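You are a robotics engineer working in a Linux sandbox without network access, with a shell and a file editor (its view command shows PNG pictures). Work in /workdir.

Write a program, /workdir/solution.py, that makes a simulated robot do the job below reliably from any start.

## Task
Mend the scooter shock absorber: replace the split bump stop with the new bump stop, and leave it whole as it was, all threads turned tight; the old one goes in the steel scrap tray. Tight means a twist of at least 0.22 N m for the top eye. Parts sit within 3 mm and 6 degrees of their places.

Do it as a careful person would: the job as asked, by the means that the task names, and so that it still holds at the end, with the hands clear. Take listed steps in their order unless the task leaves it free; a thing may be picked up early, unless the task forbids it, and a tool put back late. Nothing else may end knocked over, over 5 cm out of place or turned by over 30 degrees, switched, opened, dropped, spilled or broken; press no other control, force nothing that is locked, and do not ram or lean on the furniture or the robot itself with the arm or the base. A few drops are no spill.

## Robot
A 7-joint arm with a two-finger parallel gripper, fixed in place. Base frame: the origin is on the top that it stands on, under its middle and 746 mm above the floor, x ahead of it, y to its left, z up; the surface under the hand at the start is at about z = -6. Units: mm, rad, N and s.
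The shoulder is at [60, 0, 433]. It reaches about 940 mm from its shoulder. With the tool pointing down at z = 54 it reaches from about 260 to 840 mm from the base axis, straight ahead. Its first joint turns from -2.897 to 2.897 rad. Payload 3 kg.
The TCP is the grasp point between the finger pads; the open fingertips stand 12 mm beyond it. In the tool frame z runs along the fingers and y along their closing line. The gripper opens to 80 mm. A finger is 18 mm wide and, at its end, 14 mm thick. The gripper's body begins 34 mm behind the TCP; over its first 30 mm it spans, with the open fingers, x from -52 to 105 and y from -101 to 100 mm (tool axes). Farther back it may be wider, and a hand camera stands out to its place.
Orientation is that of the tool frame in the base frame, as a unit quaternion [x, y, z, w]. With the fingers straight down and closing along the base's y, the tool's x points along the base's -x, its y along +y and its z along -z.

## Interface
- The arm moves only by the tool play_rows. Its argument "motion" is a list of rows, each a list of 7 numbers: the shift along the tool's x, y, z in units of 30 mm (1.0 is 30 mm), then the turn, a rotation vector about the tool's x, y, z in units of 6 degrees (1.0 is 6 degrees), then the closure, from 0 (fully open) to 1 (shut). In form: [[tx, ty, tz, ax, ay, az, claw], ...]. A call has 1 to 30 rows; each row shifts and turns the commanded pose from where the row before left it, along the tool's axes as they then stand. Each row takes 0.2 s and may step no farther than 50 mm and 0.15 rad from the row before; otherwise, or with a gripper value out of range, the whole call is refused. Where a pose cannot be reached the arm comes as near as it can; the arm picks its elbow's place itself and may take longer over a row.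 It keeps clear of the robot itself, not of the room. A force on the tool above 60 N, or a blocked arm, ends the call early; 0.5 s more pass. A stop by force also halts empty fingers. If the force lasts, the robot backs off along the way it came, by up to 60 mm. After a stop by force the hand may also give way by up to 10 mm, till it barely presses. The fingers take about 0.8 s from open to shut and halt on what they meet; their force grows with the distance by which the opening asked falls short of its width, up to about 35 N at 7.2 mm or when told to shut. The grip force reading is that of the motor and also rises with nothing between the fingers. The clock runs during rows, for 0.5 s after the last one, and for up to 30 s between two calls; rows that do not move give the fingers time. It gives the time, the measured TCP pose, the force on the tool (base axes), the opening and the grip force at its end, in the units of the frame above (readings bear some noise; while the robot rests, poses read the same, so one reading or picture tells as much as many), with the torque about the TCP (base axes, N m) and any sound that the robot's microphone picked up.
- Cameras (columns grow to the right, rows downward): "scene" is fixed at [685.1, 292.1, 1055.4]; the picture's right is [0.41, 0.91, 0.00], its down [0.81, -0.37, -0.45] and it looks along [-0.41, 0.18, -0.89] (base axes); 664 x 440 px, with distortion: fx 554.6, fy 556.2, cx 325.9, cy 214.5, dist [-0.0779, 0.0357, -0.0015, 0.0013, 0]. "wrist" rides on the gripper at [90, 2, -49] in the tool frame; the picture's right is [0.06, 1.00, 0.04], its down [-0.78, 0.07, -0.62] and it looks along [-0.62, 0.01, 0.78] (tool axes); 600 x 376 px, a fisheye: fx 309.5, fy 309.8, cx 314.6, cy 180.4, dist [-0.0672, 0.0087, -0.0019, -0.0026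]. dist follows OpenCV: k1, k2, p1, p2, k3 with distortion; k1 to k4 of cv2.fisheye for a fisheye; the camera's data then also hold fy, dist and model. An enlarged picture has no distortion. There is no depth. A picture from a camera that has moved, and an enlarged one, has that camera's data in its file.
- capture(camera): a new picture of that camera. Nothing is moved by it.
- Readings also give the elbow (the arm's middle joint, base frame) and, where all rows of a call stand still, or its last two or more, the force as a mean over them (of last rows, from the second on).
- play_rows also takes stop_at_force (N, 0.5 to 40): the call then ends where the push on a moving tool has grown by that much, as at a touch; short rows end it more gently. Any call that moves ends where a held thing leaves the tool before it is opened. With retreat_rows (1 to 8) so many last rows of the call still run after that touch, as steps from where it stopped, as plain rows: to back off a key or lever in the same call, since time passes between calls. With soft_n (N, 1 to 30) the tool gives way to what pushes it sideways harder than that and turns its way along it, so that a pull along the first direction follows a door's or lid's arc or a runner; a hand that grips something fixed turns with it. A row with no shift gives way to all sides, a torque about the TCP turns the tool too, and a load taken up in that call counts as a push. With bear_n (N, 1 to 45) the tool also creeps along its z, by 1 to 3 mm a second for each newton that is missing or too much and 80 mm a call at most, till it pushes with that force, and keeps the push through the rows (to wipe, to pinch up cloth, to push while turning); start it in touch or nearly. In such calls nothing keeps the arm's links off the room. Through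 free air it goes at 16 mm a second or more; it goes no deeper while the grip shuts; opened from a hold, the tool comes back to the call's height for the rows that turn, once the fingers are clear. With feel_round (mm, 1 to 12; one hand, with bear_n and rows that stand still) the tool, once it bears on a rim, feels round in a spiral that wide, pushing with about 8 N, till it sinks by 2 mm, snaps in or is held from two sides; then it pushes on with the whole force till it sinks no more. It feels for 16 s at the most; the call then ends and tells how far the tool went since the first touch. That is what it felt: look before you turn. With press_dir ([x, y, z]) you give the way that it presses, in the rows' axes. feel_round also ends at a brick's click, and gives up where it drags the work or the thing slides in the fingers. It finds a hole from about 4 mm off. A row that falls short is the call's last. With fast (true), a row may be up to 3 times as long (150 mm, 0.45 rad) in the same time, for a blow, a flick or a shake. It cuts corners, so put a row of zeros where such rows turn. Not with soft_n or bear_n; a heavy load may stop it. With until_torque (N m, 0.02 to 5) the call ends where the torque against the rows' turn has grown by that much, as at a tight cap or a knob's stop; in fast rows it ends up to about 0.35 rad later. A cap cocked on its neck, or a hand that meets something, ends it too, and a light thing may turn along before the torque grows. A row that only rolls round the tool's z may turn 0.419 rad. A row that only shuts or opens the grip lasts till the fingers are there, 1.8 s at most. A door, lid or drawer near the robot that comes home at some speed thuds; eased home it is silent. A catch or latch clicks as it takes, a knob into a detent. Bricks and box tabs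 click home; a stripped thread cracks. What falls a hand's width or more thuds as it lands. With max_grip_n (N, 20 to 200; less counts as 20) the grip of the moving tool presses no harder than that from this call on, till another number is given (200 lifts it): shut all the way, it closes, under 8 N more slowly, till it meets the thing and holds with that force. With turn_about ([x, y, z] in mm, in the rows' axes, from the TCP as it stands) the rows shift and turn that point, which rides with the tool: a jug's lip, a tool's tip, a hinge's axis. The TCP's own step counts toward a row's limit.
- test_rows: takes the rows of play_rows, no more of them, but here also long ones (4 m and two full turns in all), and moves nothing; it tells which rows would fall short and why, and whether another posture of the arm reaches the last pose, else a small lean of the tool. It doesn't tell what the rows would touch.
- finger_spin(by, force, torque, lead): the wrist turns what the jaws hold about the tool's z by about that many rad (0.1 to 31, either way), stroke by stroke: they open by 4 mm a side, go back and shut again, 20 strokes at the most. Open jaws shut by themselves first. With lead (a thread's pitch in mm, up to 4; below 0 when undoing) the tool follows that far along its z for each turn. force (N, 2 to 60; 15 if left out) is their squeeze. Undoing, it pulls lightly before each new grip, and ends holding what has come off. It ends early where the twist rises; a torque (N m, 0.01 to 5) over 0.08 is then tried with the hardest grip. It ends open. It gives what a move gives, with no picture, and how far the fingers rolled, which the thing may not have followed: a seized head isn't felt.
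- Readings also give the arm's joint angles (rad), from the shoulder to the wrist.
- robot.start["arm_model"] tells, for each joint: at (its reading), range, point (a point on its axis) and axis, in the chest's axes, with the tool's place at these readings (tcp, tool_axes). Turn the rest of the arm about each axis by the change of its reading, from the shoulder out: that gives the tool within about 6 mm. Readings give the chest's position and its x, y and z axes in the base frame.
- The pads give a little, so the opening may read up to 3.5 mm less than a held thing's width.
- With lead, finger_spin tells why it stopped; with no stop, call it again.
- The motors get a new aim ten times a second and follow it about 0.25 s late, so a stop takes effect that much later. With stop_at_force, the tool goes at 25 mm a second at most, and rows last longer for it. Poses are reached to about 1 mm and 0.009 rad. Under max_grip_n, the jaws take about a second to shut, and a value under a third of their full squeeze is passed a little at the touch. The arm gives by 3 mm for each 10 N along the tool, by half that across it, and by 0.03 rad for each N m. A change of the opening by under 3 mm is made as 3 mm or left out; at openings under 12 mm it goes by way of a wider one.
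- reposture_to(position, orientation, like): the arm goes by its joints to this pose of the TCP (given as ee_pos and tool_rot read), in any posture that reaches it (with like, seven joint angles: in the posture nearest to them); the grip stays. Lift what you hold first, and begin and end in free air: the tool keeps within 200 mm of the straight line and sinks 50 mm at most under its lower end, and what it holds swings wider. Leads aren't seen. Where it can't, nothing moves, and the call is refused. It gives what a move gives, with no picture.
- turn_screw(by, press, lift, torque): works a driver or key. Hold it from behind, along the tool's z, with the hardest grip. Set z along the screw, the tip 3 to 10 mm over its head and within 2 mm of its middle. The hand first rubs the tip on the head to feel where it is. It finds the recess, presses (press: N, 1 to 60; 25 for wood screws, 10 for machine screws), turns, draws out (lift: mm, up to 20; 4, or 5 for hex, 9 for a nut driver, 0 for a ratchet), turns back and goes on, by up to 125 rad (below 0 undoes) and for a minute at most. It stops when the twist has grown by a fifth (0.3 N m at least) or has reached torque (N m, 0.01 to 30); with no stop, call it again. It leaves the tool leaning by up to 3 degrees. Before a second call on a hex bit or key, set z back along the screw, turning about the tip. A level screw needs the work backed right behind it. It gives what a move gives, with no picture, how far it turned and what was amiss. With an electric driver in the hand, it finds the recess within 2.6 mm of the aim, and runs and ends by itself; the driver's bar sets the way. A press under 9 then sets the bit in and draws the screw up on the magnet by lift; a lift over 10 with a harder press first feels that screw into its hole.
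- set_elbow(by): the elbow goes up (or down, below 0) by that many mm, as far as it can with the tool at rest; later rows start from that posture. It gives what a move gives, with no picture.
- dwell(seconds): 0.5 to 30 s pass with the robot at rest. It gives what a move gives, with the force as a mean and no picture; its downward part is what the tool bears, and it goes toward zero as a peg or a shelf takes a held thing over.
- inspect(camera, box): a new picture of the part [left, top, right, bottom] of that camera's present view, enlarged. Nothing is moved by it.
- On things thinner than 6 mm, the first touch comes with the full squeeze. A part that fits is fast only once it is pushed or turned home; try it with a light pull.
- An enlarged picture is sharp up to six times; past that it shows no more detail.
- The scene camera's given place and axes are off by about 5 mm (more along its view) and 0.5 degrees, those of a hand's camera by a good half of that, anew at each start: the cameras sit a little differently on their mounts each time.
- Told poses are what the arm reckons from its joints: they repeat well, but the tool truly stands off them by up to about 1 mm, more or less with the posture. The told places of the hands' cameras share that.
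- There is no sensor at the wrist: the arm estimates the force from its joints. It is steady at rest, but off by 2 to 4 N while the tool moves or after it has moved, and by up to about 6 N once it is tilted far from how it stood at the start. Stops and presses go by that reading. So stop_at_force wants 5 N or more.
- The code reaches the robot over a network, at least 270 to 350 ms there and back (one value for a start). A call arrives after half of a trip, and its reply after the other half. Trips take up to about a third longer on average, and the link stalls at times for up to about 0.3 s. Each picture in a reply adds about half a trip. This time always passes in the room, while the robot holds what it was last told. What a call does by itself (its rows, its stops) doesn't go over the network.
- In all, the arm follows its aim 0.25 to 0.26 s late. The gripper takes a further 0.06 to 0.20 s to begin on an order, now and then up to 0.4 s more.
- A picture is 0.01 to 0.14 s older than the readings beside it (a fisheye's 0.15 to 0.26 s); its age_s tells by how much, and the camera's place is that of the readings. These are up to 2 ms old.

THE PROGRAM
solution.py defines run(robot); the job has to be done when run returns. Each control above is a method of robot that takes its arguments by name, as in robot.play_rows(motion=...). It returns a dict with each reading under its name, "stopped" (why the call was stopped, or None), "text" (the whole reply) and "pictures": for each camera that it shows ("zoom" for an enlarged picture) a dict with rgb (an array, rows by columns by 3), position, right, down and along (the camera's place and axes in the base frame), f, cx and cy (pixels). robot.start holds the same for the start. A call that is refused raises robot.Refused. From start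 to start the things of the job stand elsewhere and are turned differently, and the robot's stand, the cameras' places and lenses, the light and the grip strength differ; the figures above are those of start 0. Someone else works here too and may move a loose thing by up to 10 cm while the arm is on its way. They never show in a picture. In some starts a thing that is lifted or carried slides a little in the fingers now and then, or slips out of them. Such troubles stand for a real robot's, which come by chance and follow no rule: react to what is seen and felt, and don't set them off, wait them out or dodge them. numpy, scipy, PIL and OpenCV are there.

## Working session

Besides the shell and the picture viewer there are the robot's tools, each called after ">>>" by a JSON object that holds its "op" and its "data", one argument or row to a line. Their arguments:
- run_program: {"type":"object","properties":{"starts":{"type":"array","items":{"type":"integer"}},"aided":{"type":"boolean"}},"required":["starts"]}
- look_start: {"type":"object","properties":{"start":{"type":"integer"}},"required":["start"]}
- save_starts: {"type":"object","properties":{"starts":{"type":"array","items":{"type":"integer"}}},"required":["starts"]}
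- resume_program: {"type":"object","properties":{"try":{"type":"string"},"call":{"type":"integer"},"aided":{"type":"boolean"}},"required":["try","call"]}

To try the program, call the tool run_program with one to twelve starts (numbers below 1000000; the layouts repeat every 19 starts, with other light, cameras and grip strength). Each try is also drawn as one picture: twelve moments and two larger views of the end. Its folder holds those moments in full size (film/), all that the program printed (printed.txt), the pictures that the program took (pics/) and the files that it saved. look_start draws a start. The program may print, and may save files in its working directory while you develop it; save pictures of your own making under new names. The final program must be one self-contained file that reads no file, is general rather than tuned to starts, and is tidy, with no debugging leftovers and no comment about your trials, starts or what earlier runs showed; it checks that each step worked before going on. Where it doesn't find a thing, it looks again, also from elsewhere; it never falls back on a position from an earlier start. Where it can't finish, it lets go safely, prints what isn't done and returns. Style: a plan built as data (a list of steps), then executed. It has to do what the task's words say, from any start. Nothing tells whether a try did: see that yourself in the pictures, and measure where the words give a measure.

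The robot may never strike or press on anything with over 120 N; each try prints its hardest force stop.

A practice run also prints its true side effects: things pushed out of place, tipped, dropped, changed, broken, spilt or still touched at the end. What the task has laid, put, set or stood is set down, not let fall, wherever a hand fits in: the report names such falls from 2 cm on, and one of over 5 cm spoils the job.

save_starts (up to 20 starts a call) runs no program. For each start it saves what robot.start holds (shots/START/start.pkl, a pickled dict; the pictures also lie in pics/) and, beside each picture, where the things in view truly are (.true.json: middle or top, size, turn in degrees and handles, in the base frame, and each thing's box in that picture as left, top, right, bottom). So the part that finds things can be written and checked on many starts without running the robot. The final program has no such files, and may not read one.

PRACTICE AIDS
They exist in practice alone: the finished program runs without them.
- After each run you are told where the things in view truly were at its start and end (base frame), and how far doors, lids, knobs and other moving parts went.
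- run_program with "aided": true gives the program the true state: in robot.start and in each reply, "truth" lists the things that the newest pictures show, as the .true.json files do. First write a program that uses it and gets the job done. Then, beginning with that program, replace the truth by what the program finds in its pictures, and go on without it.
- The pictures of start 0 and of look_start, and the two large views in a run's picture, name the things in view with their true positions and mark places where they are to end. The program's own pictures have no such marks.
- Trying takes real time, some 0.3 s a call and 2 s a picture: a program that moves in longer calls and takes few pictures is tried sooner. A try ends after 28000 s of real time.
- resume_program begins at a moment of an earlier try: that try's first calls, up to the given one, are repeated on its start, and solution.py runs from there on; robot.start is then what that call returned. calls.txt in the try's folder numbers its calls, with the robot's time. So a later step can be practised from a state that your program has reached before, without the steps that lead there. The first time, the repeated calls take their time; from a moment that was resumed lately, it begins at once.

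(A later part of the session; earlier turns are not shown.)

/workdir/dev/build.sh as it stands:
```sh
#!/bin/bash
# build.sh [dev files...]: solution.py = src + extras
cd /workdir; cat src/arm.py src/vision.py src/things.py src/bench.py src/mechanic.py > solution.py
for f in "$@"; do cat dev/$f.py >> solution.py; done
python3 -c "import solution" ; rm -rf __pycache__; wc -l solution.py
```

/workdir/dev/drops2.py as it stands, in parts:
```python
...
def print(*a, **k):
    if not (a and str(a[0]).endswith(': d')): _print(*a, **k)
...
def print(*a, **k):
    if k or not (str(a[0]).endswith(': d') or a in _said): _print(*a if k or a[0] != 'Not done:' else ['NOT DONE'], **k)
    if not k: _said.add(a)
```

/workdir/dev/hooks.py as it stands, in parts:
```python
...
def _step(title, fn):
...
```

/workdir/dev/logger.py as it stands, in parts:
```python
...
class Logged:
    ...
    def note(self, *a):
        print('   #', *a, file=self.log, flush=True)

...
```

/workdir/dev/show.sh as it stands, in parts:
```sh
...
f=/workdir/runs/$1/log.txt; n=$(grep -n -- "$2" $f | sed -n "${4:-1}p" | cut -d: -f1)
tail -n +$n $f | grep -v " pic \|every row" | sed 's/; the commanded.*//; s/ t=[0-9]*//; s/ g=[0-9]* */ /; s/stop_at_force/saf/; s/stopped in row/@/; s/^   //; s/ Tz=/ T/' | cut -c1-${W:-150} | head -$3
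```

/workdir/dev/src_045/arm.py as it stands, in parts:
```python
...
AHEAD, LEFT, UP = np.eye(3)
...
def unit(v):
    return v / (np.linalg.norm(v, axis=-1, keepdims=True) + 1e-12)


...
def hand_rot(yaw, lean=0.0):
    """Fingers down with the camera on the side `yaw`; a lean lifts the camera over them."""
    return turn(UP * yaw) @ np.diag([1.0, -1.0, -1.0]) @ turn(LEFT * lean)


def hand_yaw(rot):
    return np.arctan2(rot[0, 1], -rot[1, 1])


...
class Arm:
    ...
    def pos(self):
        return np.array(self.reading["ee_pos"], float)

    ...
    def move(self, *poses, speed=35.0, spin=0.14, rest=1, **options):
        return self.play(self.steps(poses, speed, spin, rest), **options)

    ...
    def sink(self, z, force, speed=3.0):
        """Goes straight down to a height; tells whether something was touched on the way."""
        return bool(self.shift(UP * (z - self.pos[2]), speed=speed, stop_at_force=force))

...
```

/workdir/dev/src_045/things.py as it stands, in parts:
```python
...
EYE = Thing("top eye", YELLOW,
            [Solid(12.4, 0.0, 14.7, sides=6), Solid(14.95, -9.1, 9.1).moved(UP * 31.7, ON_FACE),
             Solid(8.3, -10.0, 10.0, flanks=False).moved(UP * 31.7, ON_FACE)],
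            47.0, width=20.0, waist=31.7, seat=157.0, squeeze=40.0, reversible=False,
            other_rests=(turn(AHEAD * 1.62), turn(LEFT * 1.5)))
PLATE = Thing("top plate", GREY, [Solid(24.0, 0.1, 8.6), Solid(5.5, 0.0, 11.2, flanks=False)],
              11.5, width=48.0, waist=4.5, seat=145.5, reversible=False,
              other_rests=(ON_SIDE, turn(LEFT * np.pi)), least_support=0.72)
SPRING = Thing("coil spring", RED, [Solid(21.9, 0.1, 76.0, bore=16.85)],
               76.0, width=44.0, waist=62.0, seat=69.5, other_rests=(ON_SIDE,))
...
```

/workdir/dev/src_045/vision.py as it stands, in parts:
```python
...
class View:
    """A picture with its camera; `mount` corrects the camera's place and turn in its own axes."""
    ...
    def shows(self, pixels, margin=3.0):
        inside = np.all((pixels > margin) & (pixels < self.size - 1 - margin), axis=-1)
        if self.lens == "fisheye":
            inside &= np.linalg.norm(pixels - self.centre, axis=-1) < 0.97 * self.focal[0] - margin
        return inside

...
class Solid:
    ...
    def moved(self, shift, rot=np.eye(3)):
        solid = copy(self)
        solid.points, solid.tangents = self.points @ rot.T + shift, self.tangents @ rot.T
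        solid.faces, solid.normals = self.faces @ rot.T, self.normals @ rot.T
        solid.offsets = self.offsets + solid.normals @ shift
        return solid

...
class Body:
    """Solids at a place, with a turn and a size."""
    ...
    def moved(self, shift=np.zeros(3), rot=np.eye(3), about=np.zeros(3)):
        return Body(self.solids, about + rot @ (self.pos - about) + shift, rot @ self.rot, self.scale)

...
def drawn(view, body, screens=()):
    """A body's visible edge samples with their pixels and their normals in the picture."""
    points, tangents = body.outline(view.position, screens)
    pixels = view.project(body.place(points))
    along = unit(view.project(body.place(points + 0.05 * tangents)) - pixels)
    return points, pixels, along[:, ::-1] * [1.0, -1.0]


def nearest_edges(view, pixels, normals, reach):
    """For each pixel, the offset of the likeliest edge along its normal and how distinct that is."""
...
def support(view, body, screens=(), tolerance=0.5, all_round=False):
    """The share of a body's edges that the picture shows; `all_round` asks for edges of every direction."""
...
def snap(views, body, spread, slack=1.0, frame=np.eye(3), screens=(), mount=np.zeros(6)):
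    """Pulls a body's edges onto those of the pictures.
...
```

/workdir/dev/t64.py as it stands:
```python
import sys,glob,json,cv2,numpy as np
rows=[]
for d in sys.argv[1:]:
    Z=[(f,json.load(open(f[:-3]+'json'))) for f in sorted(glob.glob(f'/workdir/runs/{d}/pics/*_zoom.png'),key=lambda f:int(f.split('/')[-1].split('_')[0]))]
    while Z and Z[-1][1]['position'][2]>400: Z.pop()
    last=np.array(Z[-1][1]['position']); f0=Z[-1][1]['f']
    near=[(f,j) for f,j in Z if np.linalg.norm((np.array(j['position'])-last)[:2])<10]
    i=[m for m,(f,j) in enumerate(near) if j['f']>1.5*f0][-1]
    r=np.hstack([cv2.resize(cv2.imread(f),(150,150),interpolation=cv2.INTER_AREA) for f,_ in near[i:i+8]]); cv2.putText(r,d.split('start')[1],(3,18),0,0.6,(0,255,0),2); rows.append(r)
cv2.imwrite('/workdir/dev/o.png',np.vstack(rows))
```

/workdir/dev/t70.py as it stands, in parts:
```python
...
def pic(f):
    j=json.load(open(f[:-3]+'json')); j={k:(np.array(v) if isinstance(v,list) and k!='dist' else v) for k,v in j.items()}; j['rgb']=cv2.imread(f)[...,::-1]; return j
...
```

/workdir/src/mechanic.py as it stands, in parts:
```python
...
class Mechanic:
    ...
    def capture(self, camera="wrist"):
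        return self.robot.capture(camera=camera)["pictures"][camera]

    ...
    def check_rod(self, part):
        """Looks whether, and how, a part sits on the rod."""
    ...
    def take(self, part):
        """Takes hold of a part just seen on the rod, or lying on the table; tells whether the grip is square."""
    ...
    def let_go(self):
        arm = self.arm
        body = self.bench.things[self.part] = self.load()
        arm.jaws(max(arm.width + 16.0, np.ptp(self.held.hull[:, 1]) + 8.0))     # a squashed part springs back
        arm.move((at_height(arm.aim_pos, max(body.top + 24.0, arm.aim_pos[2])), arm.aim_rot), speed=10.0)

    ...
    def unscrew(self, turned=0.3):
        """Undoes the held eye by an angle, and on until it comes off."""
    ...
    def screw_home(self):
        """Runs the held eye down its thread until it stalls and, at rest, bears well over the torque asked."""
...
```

View /workdir/dev/o.png

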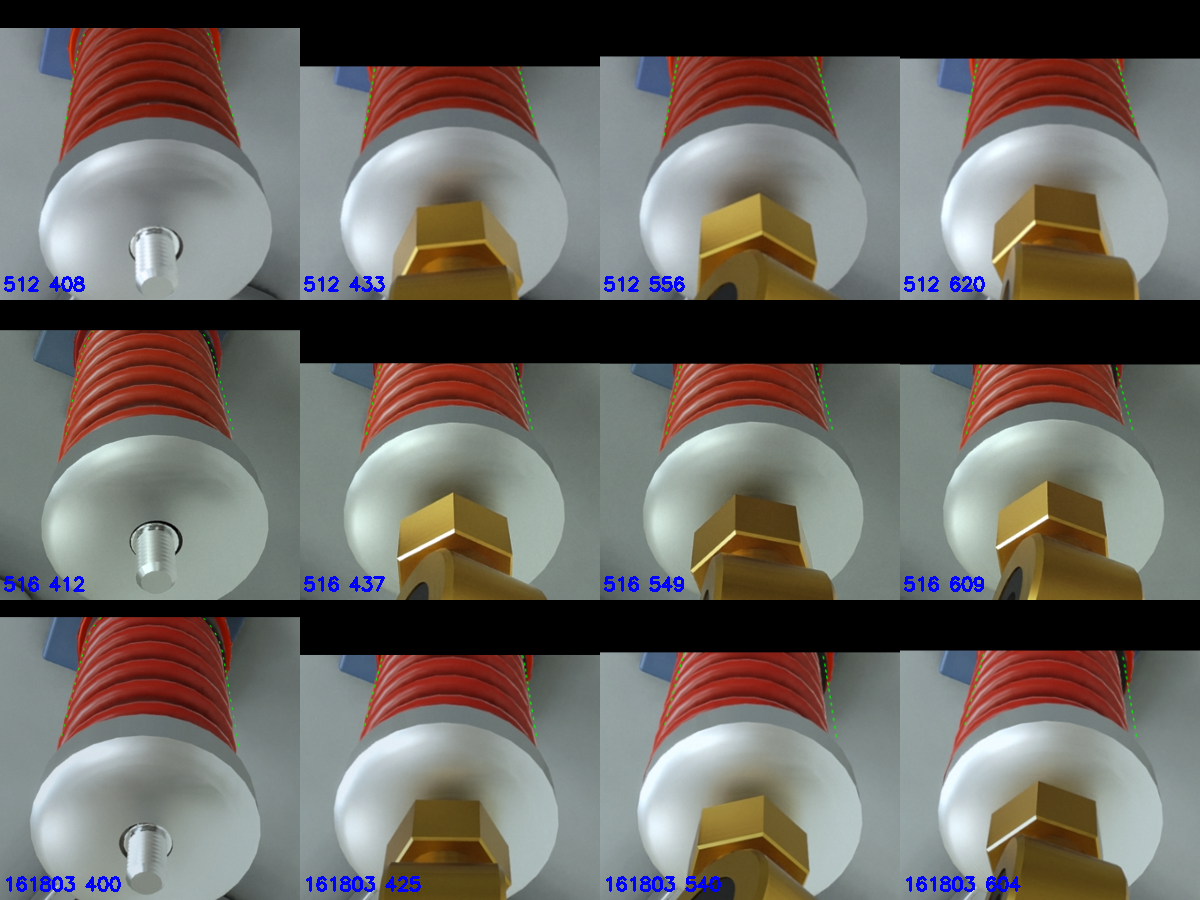

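```bash
cd /workdir/dev; sed '/^    print(d.split/d' t69.py > t71.py && cat >> t71.py <<'EOF'
    v=View(pic(near[-1][0]),mount); side=unit(np.cross(seat(SPRING).pos-v.position,UP)); F=np.column_stack([side,np.cross(UP,side),UP]); R=[]
    for s in np.arange(-3.5,3.6,.5):
        c,_=snap([v],seat(SPRING).moved(side*s),[3.],.7,F,[rod,seat(PLATE)]); R.append((round(support(v,c,[seat(PLATE)]) or -np.abs(nearest_edges(v,*[a[v.shows(drawn(v,c,[seat(PLATE)])[1])] for a in drawn(v,c,[seat(PLATE)])[1:]],4.)[1]-1).mean(),2),round(float((c.pos-seat(SPRING).pos)@side),2)))
    p,_=snap([v],seat(PLATE),[3.],1.,F,[Body(EYE.solids,eye.pos,base.rot,base.scale)])
    print(d.split('start')[1],'side',side.round(2).tolist(),'spring',sorted(set(R))[::-1][:2],'plate',round(float((p.pos-seat(PLATE).pos)@side),2),'scale',round(base.scale,3))
EOF
python3 t71.py 048_start161803 047_start516 047_start512 048_start526 047_start514; cat logger.py; cat > jolt.py <<'EOF'


# ---- dev: which call shifts the spring
def _cycles(m):
    lg, last = _L[0], [None]
    class Spy:
        def __getattr__(self, k): return getattr(lg, k)
        def play_rows(self, **k):
            r = lg.play_rows(**k)
            T = {t['name']: t for t in lg.robot.capture(camera='wrist').get('truth') or []}
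            now = {n: (T[n]['centre'], T[n]['yaw'], T[n]['tilt']) for n in ('coil spring', 'top plate', 'spring seat') if n in T}
            old = last[0] or {}
            ch = [f"{n.split()[1]} {_f(np.subtract(v[0], old[n][0]), 0)} y{v[1] - old[n][1]:.0f} t{v[2]}".replace('.0', '') for n, v in now.items() if n in old and v != old[n]]
            if ch: lg.note('MOVED', *ch)
            last[0] = old | now
            return r
    m.arm.robot = Spy()
    for _ in range(3):
        m.check_rod(EYE); m.take(EYE); m.unscrew(max(m.free_run, 0.3))
        m.arm.move((m.arm.aim_pos + UP * 4.0, hand_rot(hand_yaw(m.arm.aim_rot) - 1.0)))
        m.arm.sink(m.arm.pos[2] - 14.0, 6, speed=1.0); m.let_go()
        m.check_rod(EYE); m.take(EYE); m.screw_home(); m.let_go()
PLAN = PLAN[:2] + [('cycles', _step('cycles', _cycles))]
ATTEMPTS = 1
EOF
```

```text
512 side [0.85, -0.52, 0.0] spring [(np.float32(-0.02), -0.13), (np.float32(-0.02), -0.16)] plate -0.26 scale 1.053
514 side [0.94, -0.35, 0.0] spring [(np.float32(-0.01), 1.32), (np.float32(-0.01), 1.24)] plate 0.3 scale 1.046
516 side [0.96, -0.27, 0.0] spring [(np.float32(-0.01), 1.61), (np.float32(-0.01), 1.33)] plate -0.44 scale 1.021
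161803 side [0.87, -0.49, 0.0] spring [(np.float32(-0.01), 1.71), (np.float32(-0.01), 1.64)] plate -0.92 scale 1.057
526 side [0.87, -0.5, 0.0] spring [(np.float32(-0.01), 1.51), (np.float32(-0.01), 1.5)] plate -0.03 scale 0.939


import pickle as _pickle


class Logged:
    """dev only: wraps the robot, logs calls and keeps pictures with the poses."""
    SKIP = ('time', 'ee_pos', 'tool_rot', 'contact_force', 'ft_torque', 'width', 'grip_force', 'joint angles',
            'elbow', 'chest', 'joints allow', 'taken', 'mean force', 'stops so far')

    def __init__(self, robot):
        self._r = robot; self.start = robot.start; self.Refused = robot.Refused
        self.n = 0; self.last = robot.start; self.log = open('log.txt', 'w')
        self.truth = {t['name']: t for t in robot.start.get('truth', [])}

    def note(self, *a):
        print('   #', *a, file=self.log, flush=True)

    def __getattr__(self, name):
        def call(**kw):
            r = getattr(self._r, name)(**kw)
            self.n += 1
            extra = ' | '.join(l for l in r['text'].split('\n') if not l.startswith(self.SKIP))
            extra = extra.replace("the force on the tool changed by as much as was asked; the commanded pose now lies on the row's line, as far along as the tool got", 'touch')
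            ks = ' '.join(f'{k}={v}' if k != 'motion' else f'[{len(v)}]' for k, v in kw.items())
            if 'ee_pos' in r:
                self.last = r
                R = Rotation.from_quat(r['tool_rot']).as_matrix()
                print(f"{self.n} {'' if name == 'play_rows' else name}{ks} t={r['time']:.0f} p={r['ee_pos']} y={np.degrees(hand_yaw(R)):.1f} tl={np.degrees(np.arccos(min(1,-R[2,2]))):.1f} F={r['contact_force']} Tz={r['ft_torque'][2]} w={r['width']} g={r['grip_force']:.0f} {extra}".replace(', ', ','), file=self.log, flush=True)
            elif name not in ('capture', 'inspect'):
                print(self.n, name, ks, extra, file=self.log, flush=True)
            if r.get('pictures'):
                self.fresh = {t['name']: t for t in r.get('truth', [])}; self.truth.update(self.fresh)
                for cam, pic in r['pictures'].items():
                    pic = dict(pic, rgb=cv2.imencode('.png', pic['rgb'])[1])
                    print(self.n, 'pic', kw.get('camera'), cam, file=self.log, flush=True)
                    _pickle.dump(dict(pic=pic, camera=kw.get('camera'), kind=cam, truth=r.get('truth'), pos=self.last['ee_pos'], quat=self.last['tool_rot'], width=self.last['width'], q=self.last['joint angles']), open(f'c{self.n:03d}.pkl', 'wb'))
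            return r
        return call
```

```bash
cd /workdir && sed -i 's/lg.robot.capture/lg._r.capture/' dev/jolt.py && dev/build.sh logger hooks jolt
```

```text
1638 solution.py
```

>>> {"op": "run_program", "data": {
  "starts": [161803,11082,516,525,529,514],
  "aided": true
}}

```text
start 161803: the program ran to its end; ended at 923 s after 734 calls; force stops 0; side effects: the hand isn't clear of sh eye; picture: runs/049_start161803/film.png
truly, at the start (base frame, mm): spring seat middle [292.0, 449.0, 65.0], turned 41.0 degrees; new bump stop middle [521.0, 495.0, 6.0], turned -148.0 degrees; coil spring middle [292.0, 449.0, 110.0], turned 41.0 degrees; top plate middle [292.0, 449.0, 157.0], turned 41.0 degrees; top eye middle [292.0, 449.0, 187.0], turned 41.0 degrees; scrap top [391.0, 613.0, 0.0], turned -64.0 degrees
truly, at the end (base frame, mm): spring seat middle [292.0, 449.0, 65.0], turned 41.0 degrees; new bump stop middle [521.0, 495.0, 6.0], turned -148.0 degrees; coil spring middle [292.0, 449.0, 110.0], turned 41.0 degrees; top plate middle [292.0, 449.0, 156.0], turned 41.0 degrees; top eye middle [292.0, 449.0, 187.0], turned -13.0 degrees; scrap top [391.0, 613.0, 0.0], turned -64.0 degrees; steel scrap tray middle [391.0, 613.0, 8.0], turned -64.0 degrees; leaflet middle [95.0, 648.0, 123.0], turned 34.0 degrees
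The shock absorber is mended.

start 11082: the program ran to its end; ended at 922 s after 689 calls; force stops 0; side effects: the hand isn't clear of sh eye; picture: runs/049_start11082/film.png
truly, at the start (base frame, mm): spring seat middle [303.0, 276.0, 55.0], turned 39.0 degrees; new bump stop middle [434.0, 443.0, -1.0], turned -39.0 degrees; coil spring middle [303.0, 276.0, 97.0], turned 39.0 degrees; top plate middle [303.0, 276.0, 140.0], turned 39.0 degrees; top eye middle [303.0, 276.0, 169.0], turned 39.0 degrees; scrap top [532.0, 336.0, -6.0], turned 9.0 degrees
truly, at the end (base frame, mm): spring seat middle [303.0, 276.0, 55.0], turned 39.0 degrees; new bump stop middle [434.0, 443.0, -1.0], turned -39.0 degrees; coil spring middle [303.0, 276.0, 97.0], turned 39.0 degrees; top plate middle [303.0, 276.0, 140.0], turned 39.0 degrees; top eye middle [303.0, 276.0, 169.0], turned -22.0 degrees; scrap top [532.0, 336.0, -6.0], turned 9.0 degrees; leaflet middle [56.0, 401.0, 131.0], turned 39.0 degrees; steel scrap tray middle [532.0, 336.0, 2.0], turned 9.0 degrees
The shock absorber is mended.

start 516: the program ran to its end; ended at 968 s after 769 calls; force stops 0; side effects: the hand isn't clear of sh eye; picture: runs/049_start516/film.png
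truly, at the start (base frame, mm): spring seat middle [175.0, 408.0, 56.0], turned 48.0 degrees; new bump stop middle [317.0, 335.0, -1.0], turned 29.0 degrees; dust sleeve middle [175.0, 408.0, 96.0], turned 48.0 degrees; coil spring middle [175.0, 408.0, 100.0], turned 48.0 degrees; top plate middle [175.0, 408.0, 144.0], turned 48.0 degrees; top eye middle [175.0, 408.0, 173.0], turned 48.0 degrees; scrap top [358.0, 527.0, -6.0], turned -50.0 degrees
truly, at the end (base frame, mm): spring seat middle [175.0, 408.0, 56.0], turned 48.0 degrees; new bump stop middle [317.0, 335.0, -1.0], turned 29.0 degrees; coil spring middle [175.0, 408.0, 100.0], turned 48.0 degrees; top plate middle [175.0, 408.0, 144.0], turned 48.0 degrees; top eye middle [175.0, 408.0, 173.0], turned 145.0 degrees; scrap top [358.0, 527.0, -6.0], turned -50.0 degrees; steel scrap tray middle [358.0, 527.0, 2.0], turned -50.0 degrees; leaflet middle [-2.0, 637.0, 125.0], turned 53.0 degrees
The shock absorber is mended.

start 525: the program ran to its end; ended at 1077 s after 830 calls; force stops 0; side effects: the hand isn't clear of sh eye; picture: runs/049_start525/film.png
truly, at the start (base frame, mm): spring seat middle [299.0, 352.0, 54.0], turned 41.0 degrees; new bump stop middle [434.0, 483.0, 1.0], turned -74.0 degrees; dust sleeve middle [299.0, 352.0, 92.0], turned 41.0 degrees; coil spring middle [299.0, 352.0, 95.0], turned 41.0 degrees; top plate middle [299.0, 352.0, 137.0], turned 41.0 degrees; top eye middle [299.0, 352.0, 165.0], turned 41.0 degrees; scrap top [473.0, 409.0, -4.0], turned 41.0 degrees
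truly, at the end (base frame, mm): spring seat middle [299.0, 352.0, 54.0], turned 41.0 degrees; new bump stop middle [434.0, 483.0, 1.0], turned -74.0 degrees; dust sleeve middle [299.0, 352.0, 92.0], turned 41.0 degrees; coil spring middle [299.0, 352.0, 95.0], turned 41.0 degrees; top plate middle [299.0, 352.0, 137.0], turned 41.0 degrees; top eye middle [299.0, 352.0, 165.0], turned 51.0 degrees; scrap top [473.0, 409.0, -4.0], turned 41.0 degrees; steel scrap tray middle [473.0, 409.0, 4.0], turned 41.0 degrees; leaflet middle [46.0, 467.0, 115.0], turned 51.0 degrees
The shock absorber is mended.

start 529: the program ran to its end; ended at 1106 s after 868 calls; force stops 1, the hardest at 60 N; side effects: the hand isn't clear of sh eye; picture: runs/049_start529/film.png
truly, at the start (base frame, mm): spring seat middle [394.0, 87.0, 62.0], turned -2.0 degrees; new bump stop middle [454.0, 8.0, 4.0], turned -28.0 degrees; dust sleeve middle [394.0, 87.0, 102.0], turned -2.0 degrees; coil spring middle [394.0, 87.0, 106.0], turned -2.0 degrees; top plate middle [394.0, 87.0, 151.0], turned -2.0 degrees; top eye middle [394.0, 87.0, 183.0], turned 25.0 degrees; scrap top [545.0, -40.0, -2.0], turned -133.0 degrees; leaflet middle [325.0, 386.0, 135.0], turned -6.0 degrees
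truly, at the end (base frame, mm): spring seat middle [394.0, 87.0, 62.0], turned -2.0 degrees; new bump stop middle [454.0, 8.0, 4.0], turned -28.0 degrees; coil spring middle [394.0, 87.0, 106.0], turned -3.0 degrees; top plate middle [394.0, 87.0, 151.0], turned -3.0 degrees; top eye middle [394.0, 87.0, 181.0], turned -58.0 degrees; scrap top [545.0, -40.0, -2.0], turned -133.0 degrees; steel scrap tray middle [545.0, -40.0, 6.0], turned -133.0 degrees; leaflet middle [325.0, 386.0, 135.0], turned -6.0 degrees
The shock absorber is mended.

start 514: the program ran to its end; ended at 897 s after 704 calls; force stops 0; side effects: the hand isn't clear of sh eye; picture: runs/049_start514/film.png
truly, at the start (base frame, mm): spring seat middle [259.0, 435.0, 66.0], turned 40.0 degrees; new bump stop middle [359.0, 384.0, 8.0], turned 151.0 degrees; coil spring middle [259.0, 435.0, 111.0], turned 40.0 degrees; top plate middle [259.0, 435.0, 157.0], turned 40.0 degrees; top eye middle [259.0, 435.0, 188.0], turned 79.0 degrees; scrap top [382.0, 715.0, 2.0], turned 38.0 degrees; leaflet middle [34.0, 516.0, 127.0], turned 53.0 degrees
truly, at the end (base frame, mm): spring seat middle [259.0, 435.0, 66.0], turned 39.0 degrees; new bump stop middle [359.0, 384.0, 8.0], turned 151.0 degrees; coil spring middle [259.0, 435.0, 111.0], turned 39.0 degrees; top plate middle [259.0, 435.0, 157.0], turned 39.0 degrees; top eye middle [259.0, 435.0, 187.0], turned 74.0 degrees; scrap top [382.0, 715.0, 2.0], turned 38.0 degrees; leaflet middle [34.0, 516.0, 127.0], turned 53.0 degrees; steel scrap tray middle [382.0, 715.0, 10.0], turned 38.0 degrees
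The shock absorber is mended.
```

```bash
cd /workdir; grep -c MOVED runs/049_*/log.txt; grep -h -B2 -A3 "passed its limit" runs/049_start529/log.txt | cut -c1-190; sed -i "s/^PLAN = PLAN\[:2\] +/PLAN = PLAN[:-2] + [('fit', _step('fit the top eye', Mechanic.fit), EYE)] +/; s/^ATTEMPTS = 1/ATTEMPTS = 3/; s/    m.arm.robot = Spy()/    m.arm.robot = Spy(); m.check_rod(EYE); m.take(EYE); m.screw_home(); m.let_go()/; s/for _ in range(3):/for _ in range(2):/" dev/jolt.py && dev/build.sh logger hooks jolt
```

```text
runs/049_start11082/log.txt:0
runs/049_start161803/log.txt:5
runs/049_start514/log.txt:4
runs/049_start516/log.txt:0
runs/049_start525/log.txt:0
runs/049_start529/log.txt:2
331 [8] t=806 p=[393.7,86.8,192.0] y=149.8 tl=0.4 F=[2.5,1.8,-0.6] Tz=0.06 w=46.7 g=0 
332 [2] t=808 p=[393.6,86.6,191.8] y=150.3 tl=0.4 F=[1.7,0.5,-0.2] Tz=0.04 w=21.8 g=2 
333 [1] max_grip_n=40.0 t=809 p=[393.6,86.3,191.8] y=150.2 tl=0.4 F=[1.4,1.6,-0.9] Tz=0.06 w=30.7 g=0 stopped in row 1: the force on the tool passed its limit at 60 N (the readings are from 
334 [8] t=812 p=[393.4,86.2,192.5] y=-30.6 tl=0.1 F=[-1.8,-0.7,2.5] Tz=-0.02 w=20.6 g=38 
335 [1] t=814 p=[393.5,86.1,192.4] y=-30.6 tl=0.2 F=[2.3,1.7,0.0] Tz=-0.02 w=46.7 g=0 
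336 [8] t=817 p=[393.0,86.2,192.5] y=149.0 tl=0.5 F=[-0.8,2.0,-2.0] Tz=-0.1 w=46.7 g=0 
1638 solution.py
```

>>> {"op": "run_program", "data": {
  "starts": [161803,11082,516,525,529,514,526,523],
  "aided": true
}}

```text
start 161803: the program ran to its end; ended at 1470 s after 992 calls; force stops 0; side effects: the hand isn't clear of sh eye; picture: runs/050_start161803/film.png
truly, at the start (base frame, mm): spring seat middle [292.0, 449.0, 65.0], turned 41.0 degrees; new bump stop middle [521.0, 495.0, 6.0], turned -148.0 degrees; coil spring middle [292.0, 449.0, 110.0], turned 41.0 degrees; top plate middle [292.0, 449.0, 157.0], turned 41.0 degrees; top eye middle [292.0, 449.0, 187.0], turned 41.0 degrees; scrap top [391.0, 613.0, 0.0], turned -64.0 degrees
truly, at the end (base frame, mm): spring seat middle [292.0, 449.0, 65.0], turned 41.0 degrees; coil spring middle [293.0, 450.0, 110.0], turned 13.0 degrees; top plate middle [292.0, 448.0, 156.0], turned 71.0 degrees; top eye middle [292.0, 449.0, 187.0], turned -11.0 degrees; split bump stop middle [392.0, 624.0, 10.0], turned 39.0 degrees; scrap top [391.0, 613.0, 0.0], turned -64.0 degrees; steel scrap tray middle [391.0, 613.0, 8.0], turned -64.0 degrees; leaflet middle [95.0, 648.0, 123.0], turned 34.0 degrees
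unscrew the top eye: the part slipped out of the fingers
take off the stop ring: the part slipped out of the fingers
The shock absorber is mended.

start 11082: the program ran to its end; ended at 1409 s after 897 calls; force stops 0; side effects: the hand isn't clear of sh eye; picture: runs/050_start11082/film.png
truly, at the start (base frame, mm): spring seat middle [303.0, 276.0, 55.0], turned 39.0 degrees; new bump stop middle [434.0, 443.0, -1.0], turned -39.0 degrees; coil spring middle [303.0, 276.0, 97.0], turned 39.0 degrees; top plate middle [303.0, 276.0, 140.0], turned 39.0 degrees; top eye middle [303.0, 276.0, 169.0], turned 39.0 degrees; scrap top [532.0, 336.0, -6.0], turned 9.0 degrees
truly, at the end (base frame, mm): spring seat middle [303.0, 276.0, 55.0], turned 39.0 degrees; coil spring middle [303.0, 275.0, 97.0], turned 44.0 degrees; top plate middle [303.0, 276.0, 140.0], turned 34.0 degrees; top eye middle [303.0, 276.0, 169.0], turned -13.0 degrees; split bump stop middle [538.0, 345.0, 3.0], turned 39.0 degrees; scrap top [532.0, 337.0, -6.0], turned 9.0 degrees; leaflet middle [56.0, 401.0, 131.0], turned 39.0 degrees; steel scrap tray middle [532.0, 337.0, 2.0], turned 9.0 degrees
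The shock absorber is mended.

start 516: the program ran to its end; ended at 1545 s after 1000 calls; force stops 0; side effects: the hand isn't clear of sh eye; picture: runs/050_start516/film.png
truly, at the start (base frame, mm): spring seat middle [175.0, 408.0, 56.0], turned 48.0 degrees; new bump stop middle [317.0, 335.0, -1.0], turned 29.0 degrees; dust sleeve middle [175.0, 408.0, 96.0], turned 48.0 degrees; coil spring middle [175.0, 408.0, 100.0], turned 48.0 degrees; top plate middle [175.0, 408.0, 144.0], turned 48.0 degrees; top eye middle [175.0, 408.0, 173.0], turned 48.0 degrees; scrap top [358.0, 527.0, -6.0], turned -50.0 degrees
truly, at the end (base frame, mm): spring seat middle [175.0, 408.0, 56.0], turned 48.0 degrees; coil spring middle [175.0, 408.0, 100.0], turned 49.0 degrees; top plate middle [175.0, 409.0, 144.0], turned 59.0 degrees; top eye middle [175.0, 408.0, 173.0], turned 143.0 degrees; split bump stop middle [361.0, 534.0, 3.0], turned 0.0 degrees; scrap top [358.0, 527.0, -6.0], turned -50.0 degrees; steel scrap tray middle [358.0, 527.0, 2.0], turned -50.0 degrees; leaflet middle [-2.0, 637.0, 125.0], turned 53.0 degrees
unscrew the top eye: the part slipped out of the fingers
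The shock absorber is mended.

start 525: the program ran to its end; ended at 1572 s after 1039 calls; force stops 0; side effects: the hand isn't clear of sh eye; picture: runs/050_start525/film.png
truly, at the start (base frame, mm): spring seat middle [299.0, 352.0, 54.0], turned 41.0 degrees; new bump stop middle [434.0, 483.0, 1.0], turned -74.0 degrees; dust sleeve middle [299.0, 352.0, 92.0], turned 41.0 degrees; coil spring middle [299.0, 352.0, 95.0], turned 41.0 degrees; top plate middle [299.0, 352.0, 137.0], turned 41.0 degrees; top eye middle [299.0, 352.0, 165.0], turned 41.0 degrees; scrap top [473.0, 409.0, -4.0], turned 41.0 degrees
truly, at the end (base frame, mm): spring seat middle [299.0, 352.0, 54.0], turned 41.0 degrees; dust sleeve middle [300.0, 351.0, 92.0], turned 46.0 degrees; coil spring middle [300.0, 351.0, 95.0], turned 39.0 degrees; top plate middle [300.0, 352.0, 137.0], turned 38.0 degrees; top eye middle [299.0, 352.0, 165.0], turned 49.0 degrees; split bump stop middle [475.0, 413.0, 4.0], turned 44.0 degrees; scrap top [473.0, 409.0, -4.0], turned 41.0 degrees; steel scrap tray middle [473.0, 409.0, 4.0], turned 41.0 degrees; leaflet middle [46.0, 467.0, 115.0], turned 51.0 degrees
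The shock absorber is mended.

start 529: the program ran to its end; ended at 1630 s after 1111 calls; force stops 0; side effects: the hand isn't clear of sh eye; picture: runs/050_start529/film.png
truly, at the start (base frame, mm): spring seat middle [394.0, 87.0, 62.0], turned -2.0 degrees; new bump stop middle [454.0, 8.0, 4.0], turned -28.0 degrees; dust sleeve middle [394.0, 87.0, 102.0], turned -2.0 degrees; coil spring middle [394.0, 87.0, 106.0], turned -2.0 degrees; top plate middle [394.0, 87.0, 151.0], turned -2.0 degrees; top eye middle [394.0, 87.0, 183.0], turned 25.0 degrees; scrap top [545.0, -40.0, -2.0], turned -133.0 degrees; leaflet middle [325.0, 386.0, 135.0], turned -6.0 degrees
truly, at the end (base frame, mm): spring seat middle [394.0, 87.0, 62.0], turned -2.0 degrees; coil spring middle [394.0, 89.0, 106.0], turned -9.0 degrees; top plate middle [394.0, 87.0, 151.0], turned 4.0 degrees; top eye middle [394.0, 87.0, 181.0], turned -57.0 degrees; split bump stop middle [554.0, -39.0, 7.0], turned -17.0 degrees; scrap top [545.0, -40.0, -2.0], turned -133.0 degrees; steel scrap tray middle [545.0, -40.0, 6.0], turned -133.0 degrees; leaflet middle [325.0, 386.0, 135.0], turned -6.0 degrees
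The shock absorber is mended.

start 514: the program ran to its end; ended at 1408 s after 944 calls; force stops 0; side effects: the hand isn't clear of sh eye; picture: runs/050_start514/film.png
truly, at the start (base frame, mm): spring seat middle [259.0, 435.0, 66.0], turned 40.0 degrees; new bump stop middle [359.0, 384.0, 8.0], turned 151.0 degrees; coil spring middle [259.0, 435.0, 111.0], turned 40.0 degrees; top plate middle [259.0, 435.0, 157.0], turned 40.0 degrees; top eye middle [259.0, 435.0, 188.0], turned 79.0 degrees; scrap top [382.0, 715.0, 2.0], turned 38.0 degrees; leaflet middle [34.0, 516.0, 127.0], turned 53.0 degrees
truly, at the end (base frame, mm): spring seat middle [259.0, 435.0, 66.0], turned 39.0 degrees; coil spring middle [260.0, 435.0, 111.0], turned 36.0 degrees; top plate middle [260.0, 435.0, 157.0], turned 42.0 degrees; top eye middle [259.0, 435.0, 187.0], turned 72.0 degrees; split bump stop middle [390.0, 724.0, 12.0], turned 31.0 degrees; scrap top [383.0, 716.0, 2.0], turned 38.0 degrees; leaflet middle [34.0, 516.0, 127.0], turned 53.0 degrees; steel scrap tray middle [383.0, 716.0, 10.0], turned 38.0 degrees
The shock absorber is mended.

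start 526: the program ran to its end; ended at 1579 s after 1030 calls; force stops 0; side effects: the hand isn't clear of sh eye; picture: runs/050_start526/film.png
truly, at the start (base frame, mm): spring seat middle [320.0, 455.0, 55.0], turned 43.0 degrees; new bump stop middle [223.0, 361.0, 2.0], turned -1.0 degrees; coil spring middle [320.0, 455.0, 95.0], turned 43.0 degrees; top plate middle [320.0, 455.0, 137.0], turned 43.0 degrees; top eye middle [320.0, 455.0, 165.0], turned 170.0 degrees; scrap top [438.0, 600.0, -2.0], turned -104.0 degrees
truly, at the end (base frame, mm): spring seat middle [320.0, 455.0, 55.0], turned 43.0 degrees; coil spring middle [321.0, 455.0, 95.0], turned 41.0 degrees; top plate middle [319.0, 455.0, 136.0], turned 55.0 degrees; top eye middle [320.0, 455.0, 164.0], turned 64.0 degrees; split bump stop middle [453.0, 605.0, 6.0], turned 41.0 degrees; scrap top [438.0, 601.0, -2.0], turned -104.0 degrees; steel scrap tray middle [438.0, 601.0, 6.0], turned -104.0 degrees; leaflet middle [135.0, 682.0, 128.0], turned 51.0 degrees
The shock absorber is mended.

start 523: the program ran to its end; ended at 1568 s after 1029 calls; force stops 0; side effects: the hand isn't clear of sh eye; picture: runs/050_start523/film.png
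truly, at the start (base frame, mm): spring seat middle [146.0, 421.0, 57.0], turned 51.0 degrees; new bump stop middle [99.0, 514.0, 3.0], turned -153.0 degrees; dust sleeve middle [146.0, 421.0, 95.0], turned 51.0 degrees; coil spring middle [146.0, 421.0, 99.0], turned 51.0 degrees; top plate middle [146.0, 421.0, 141.0], turned 51.0 degrees; top eye middle [146.0, 421.0, 169.0], turned 51.0 degrees; scrap top [228.0, 568.0, -2.0], turned -173.0 degrees; steel scrap tray middle [228.0, 568.0, 6.0], turned -173.0 degrees; leaflet middle [-89.0, 622.0, 130.0], turned 39.0 degrees
truly, at the end (base frame, mm): spring seat middle [146.0, 422.0, 57.0], turned 51.0 degrees; dust sleeve middle [146.0, 421.0, 95.0], turned 53.0 degrees; coil spring middle [145.0, 422.0, 99.0], turned 52.0 degrees; top plate middle [145.0, 421.0, 141.0], turned 71.0 degrees; top eye middle [146.0, 421.0, 169.0], turned 113.0 degrees; split bump stop middle [233.0, 576.0, 7.0], turned 38.0 degrees; scrap top [228.0, 568.0, -2.0], turned -173.0 degrees; steel scrap tray middle [228.0, 568.0, 6.0], turned -173.0 degrees; leaflet middle [-89.0, 622.0, 130.0], turned 39.0 degrees
fit the stop ring: the part slipped out of the fingers
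fit the top plate: the part slipped out of the fingers
fit the top plate: the part slipped out of the fingers
The shock absorber is mended.
```

```bash
cd /workdir && for r in runs/050_*; do echo "$r $(grep -c 'MOVED' $r/log.txt)"; grep -B1 "MOVED spring \[[^]]*[1-9]" $r/log.txt | grep -v '^--' | sed 's/ t=[0-9]* p=[^ ]*//; s/; the commanded.*//' | cut -c1-130 | head -6; done; grep -h -A22 "^330 " runs/049_start529/log.txt | sed 's/ t=[0-9]*//' | cut -c1-110 | tail -17 | head -6
```

```text
runs/050_start11082 0
runs/050_start161803 6
runs/050_start514 3
runs/050_start516 1
runs/050_start523 4
739 [30] until_torque=0.465 y=-52.3 tl=0.2 F=[0.3,0.9,0.7] Tz=0.22 w=19.5 g=40 
   # MOVED spring [-1,0,0] y0 t0 plate [-1,0,0] y1 t0
runs/050_start525 0
runs/050_start526 7
runs/050_start529 1
336 [8] p=[393.0,86.2,192.5] y=149.0 tl=0.5 F=[-0.8,2.0,-2.0] Tz=-0.1 w=46.7 g=0 
337 [2] p=[393.1,86.4,192.4] y=149.5 tl=0.3 F=[-0.8,1.7,-2.0] Tz=-0.15 w=21.8 g=0 
338 [1] max_grip_n=40.0 p=[393.1,86.3,192.4] y=149.5 tl=0.4 F=[0.6,-0.4,-2.0] Tz=-0.12 w=20.6 g=39 
339 [8] p=[393.7,86.0,193.0] y=-30.4 tl=0.1 F=[3.3,0.5,-1.6] Tz=0.0 w=20.6 g=38 
340 [1] p=[393.8,86.1,193.0] y=-30.6 tl=0.6 F=[2.7,1.6,-0.9] Tz=0.05 w=46.7 g=0 
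341 [8] p=[393.3,86.0,193.2] y=149.1 tl=0.4 F=[-1.2,0.9,0.3] Tz=0.25 w=46.7 g=0 
```

```bash
cd /workdir && dev/build.sh && cmp solution.py dev/solution_047.py && cmp solution.py runs/048_start524/solution.py && echo "identical to the tested build"; grep -n "open(\|pickle\|truth" solution.py; python3 dev/t30.py 048; python3 dev/t64.py $(ls runs | grep ^048_) && python3 -c "
import cv2; im=cv2.imread('dev/o.png'); h=im.shape[0]//2
import numpy as np; cv2.imwrite('dev/o.png',cv2.resize(np.hstack([im[:h],im[h:]]),None,fx=.62,fy=.62,interpolation=cv2.INTER_AREA))"; grep -c slipped runs/04[78]_*/printed.txt | awk -F: '$2>0{n++;s+=$2}END{print s" slips in "n" tries"}'
```

```text
1510 solution.py
identical to the tested build
13 slips in 10 tries
```

View /workdir/dev/end_048.png

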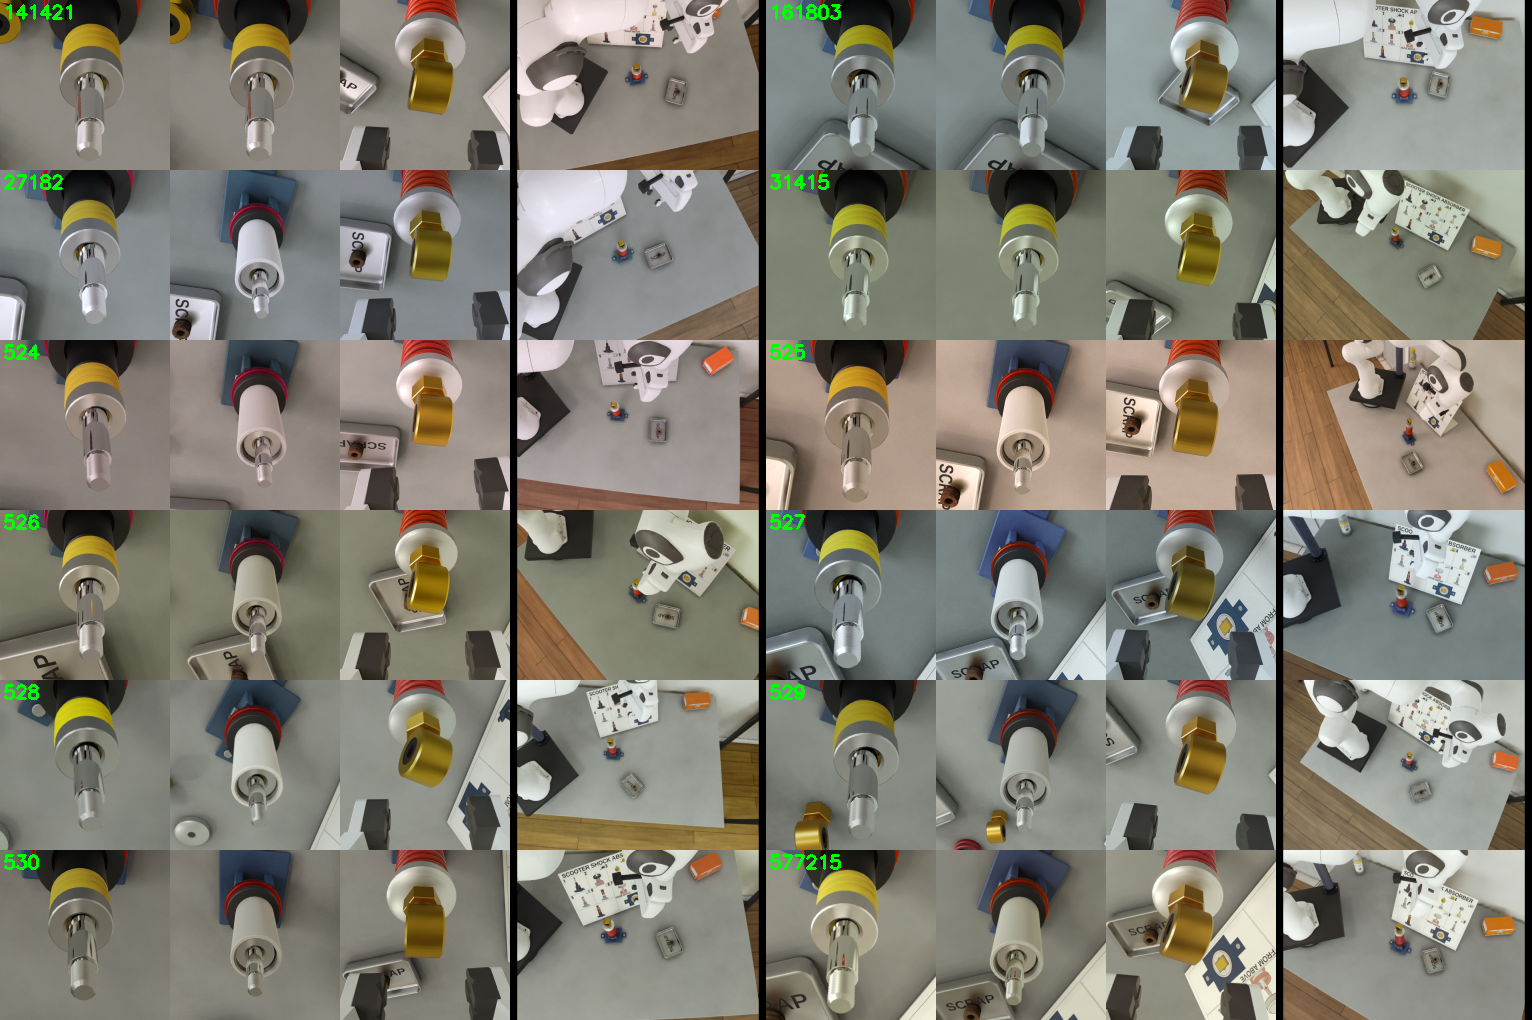

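View /workdir/dev/o.png

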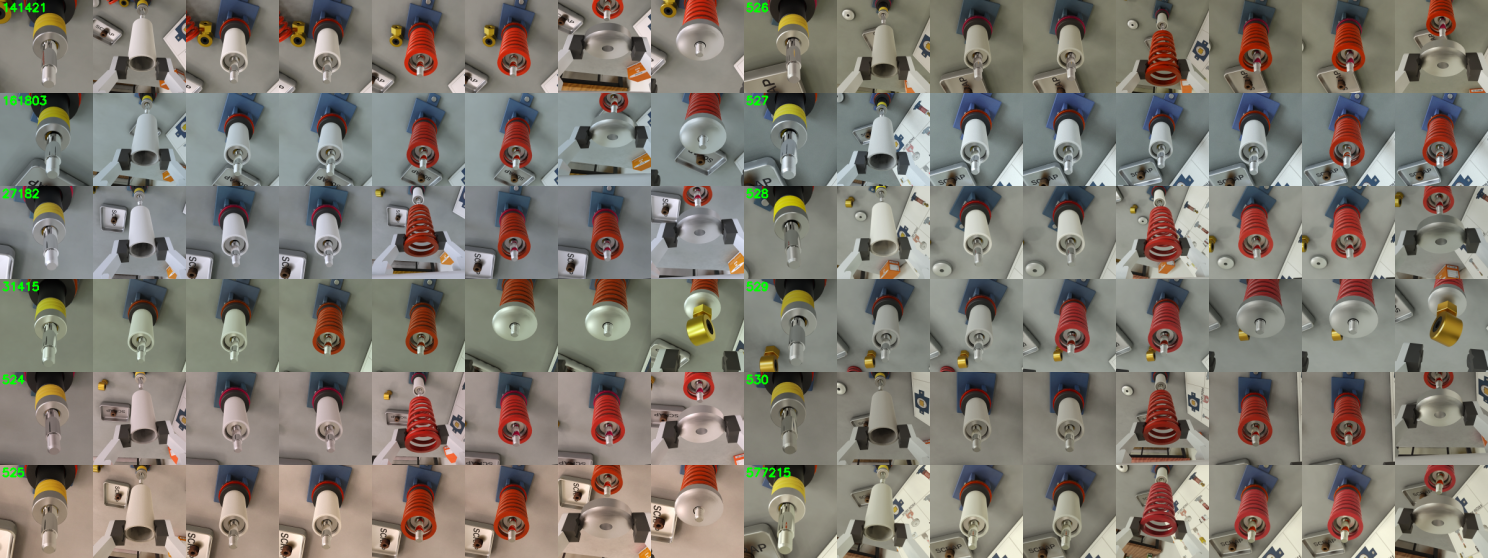

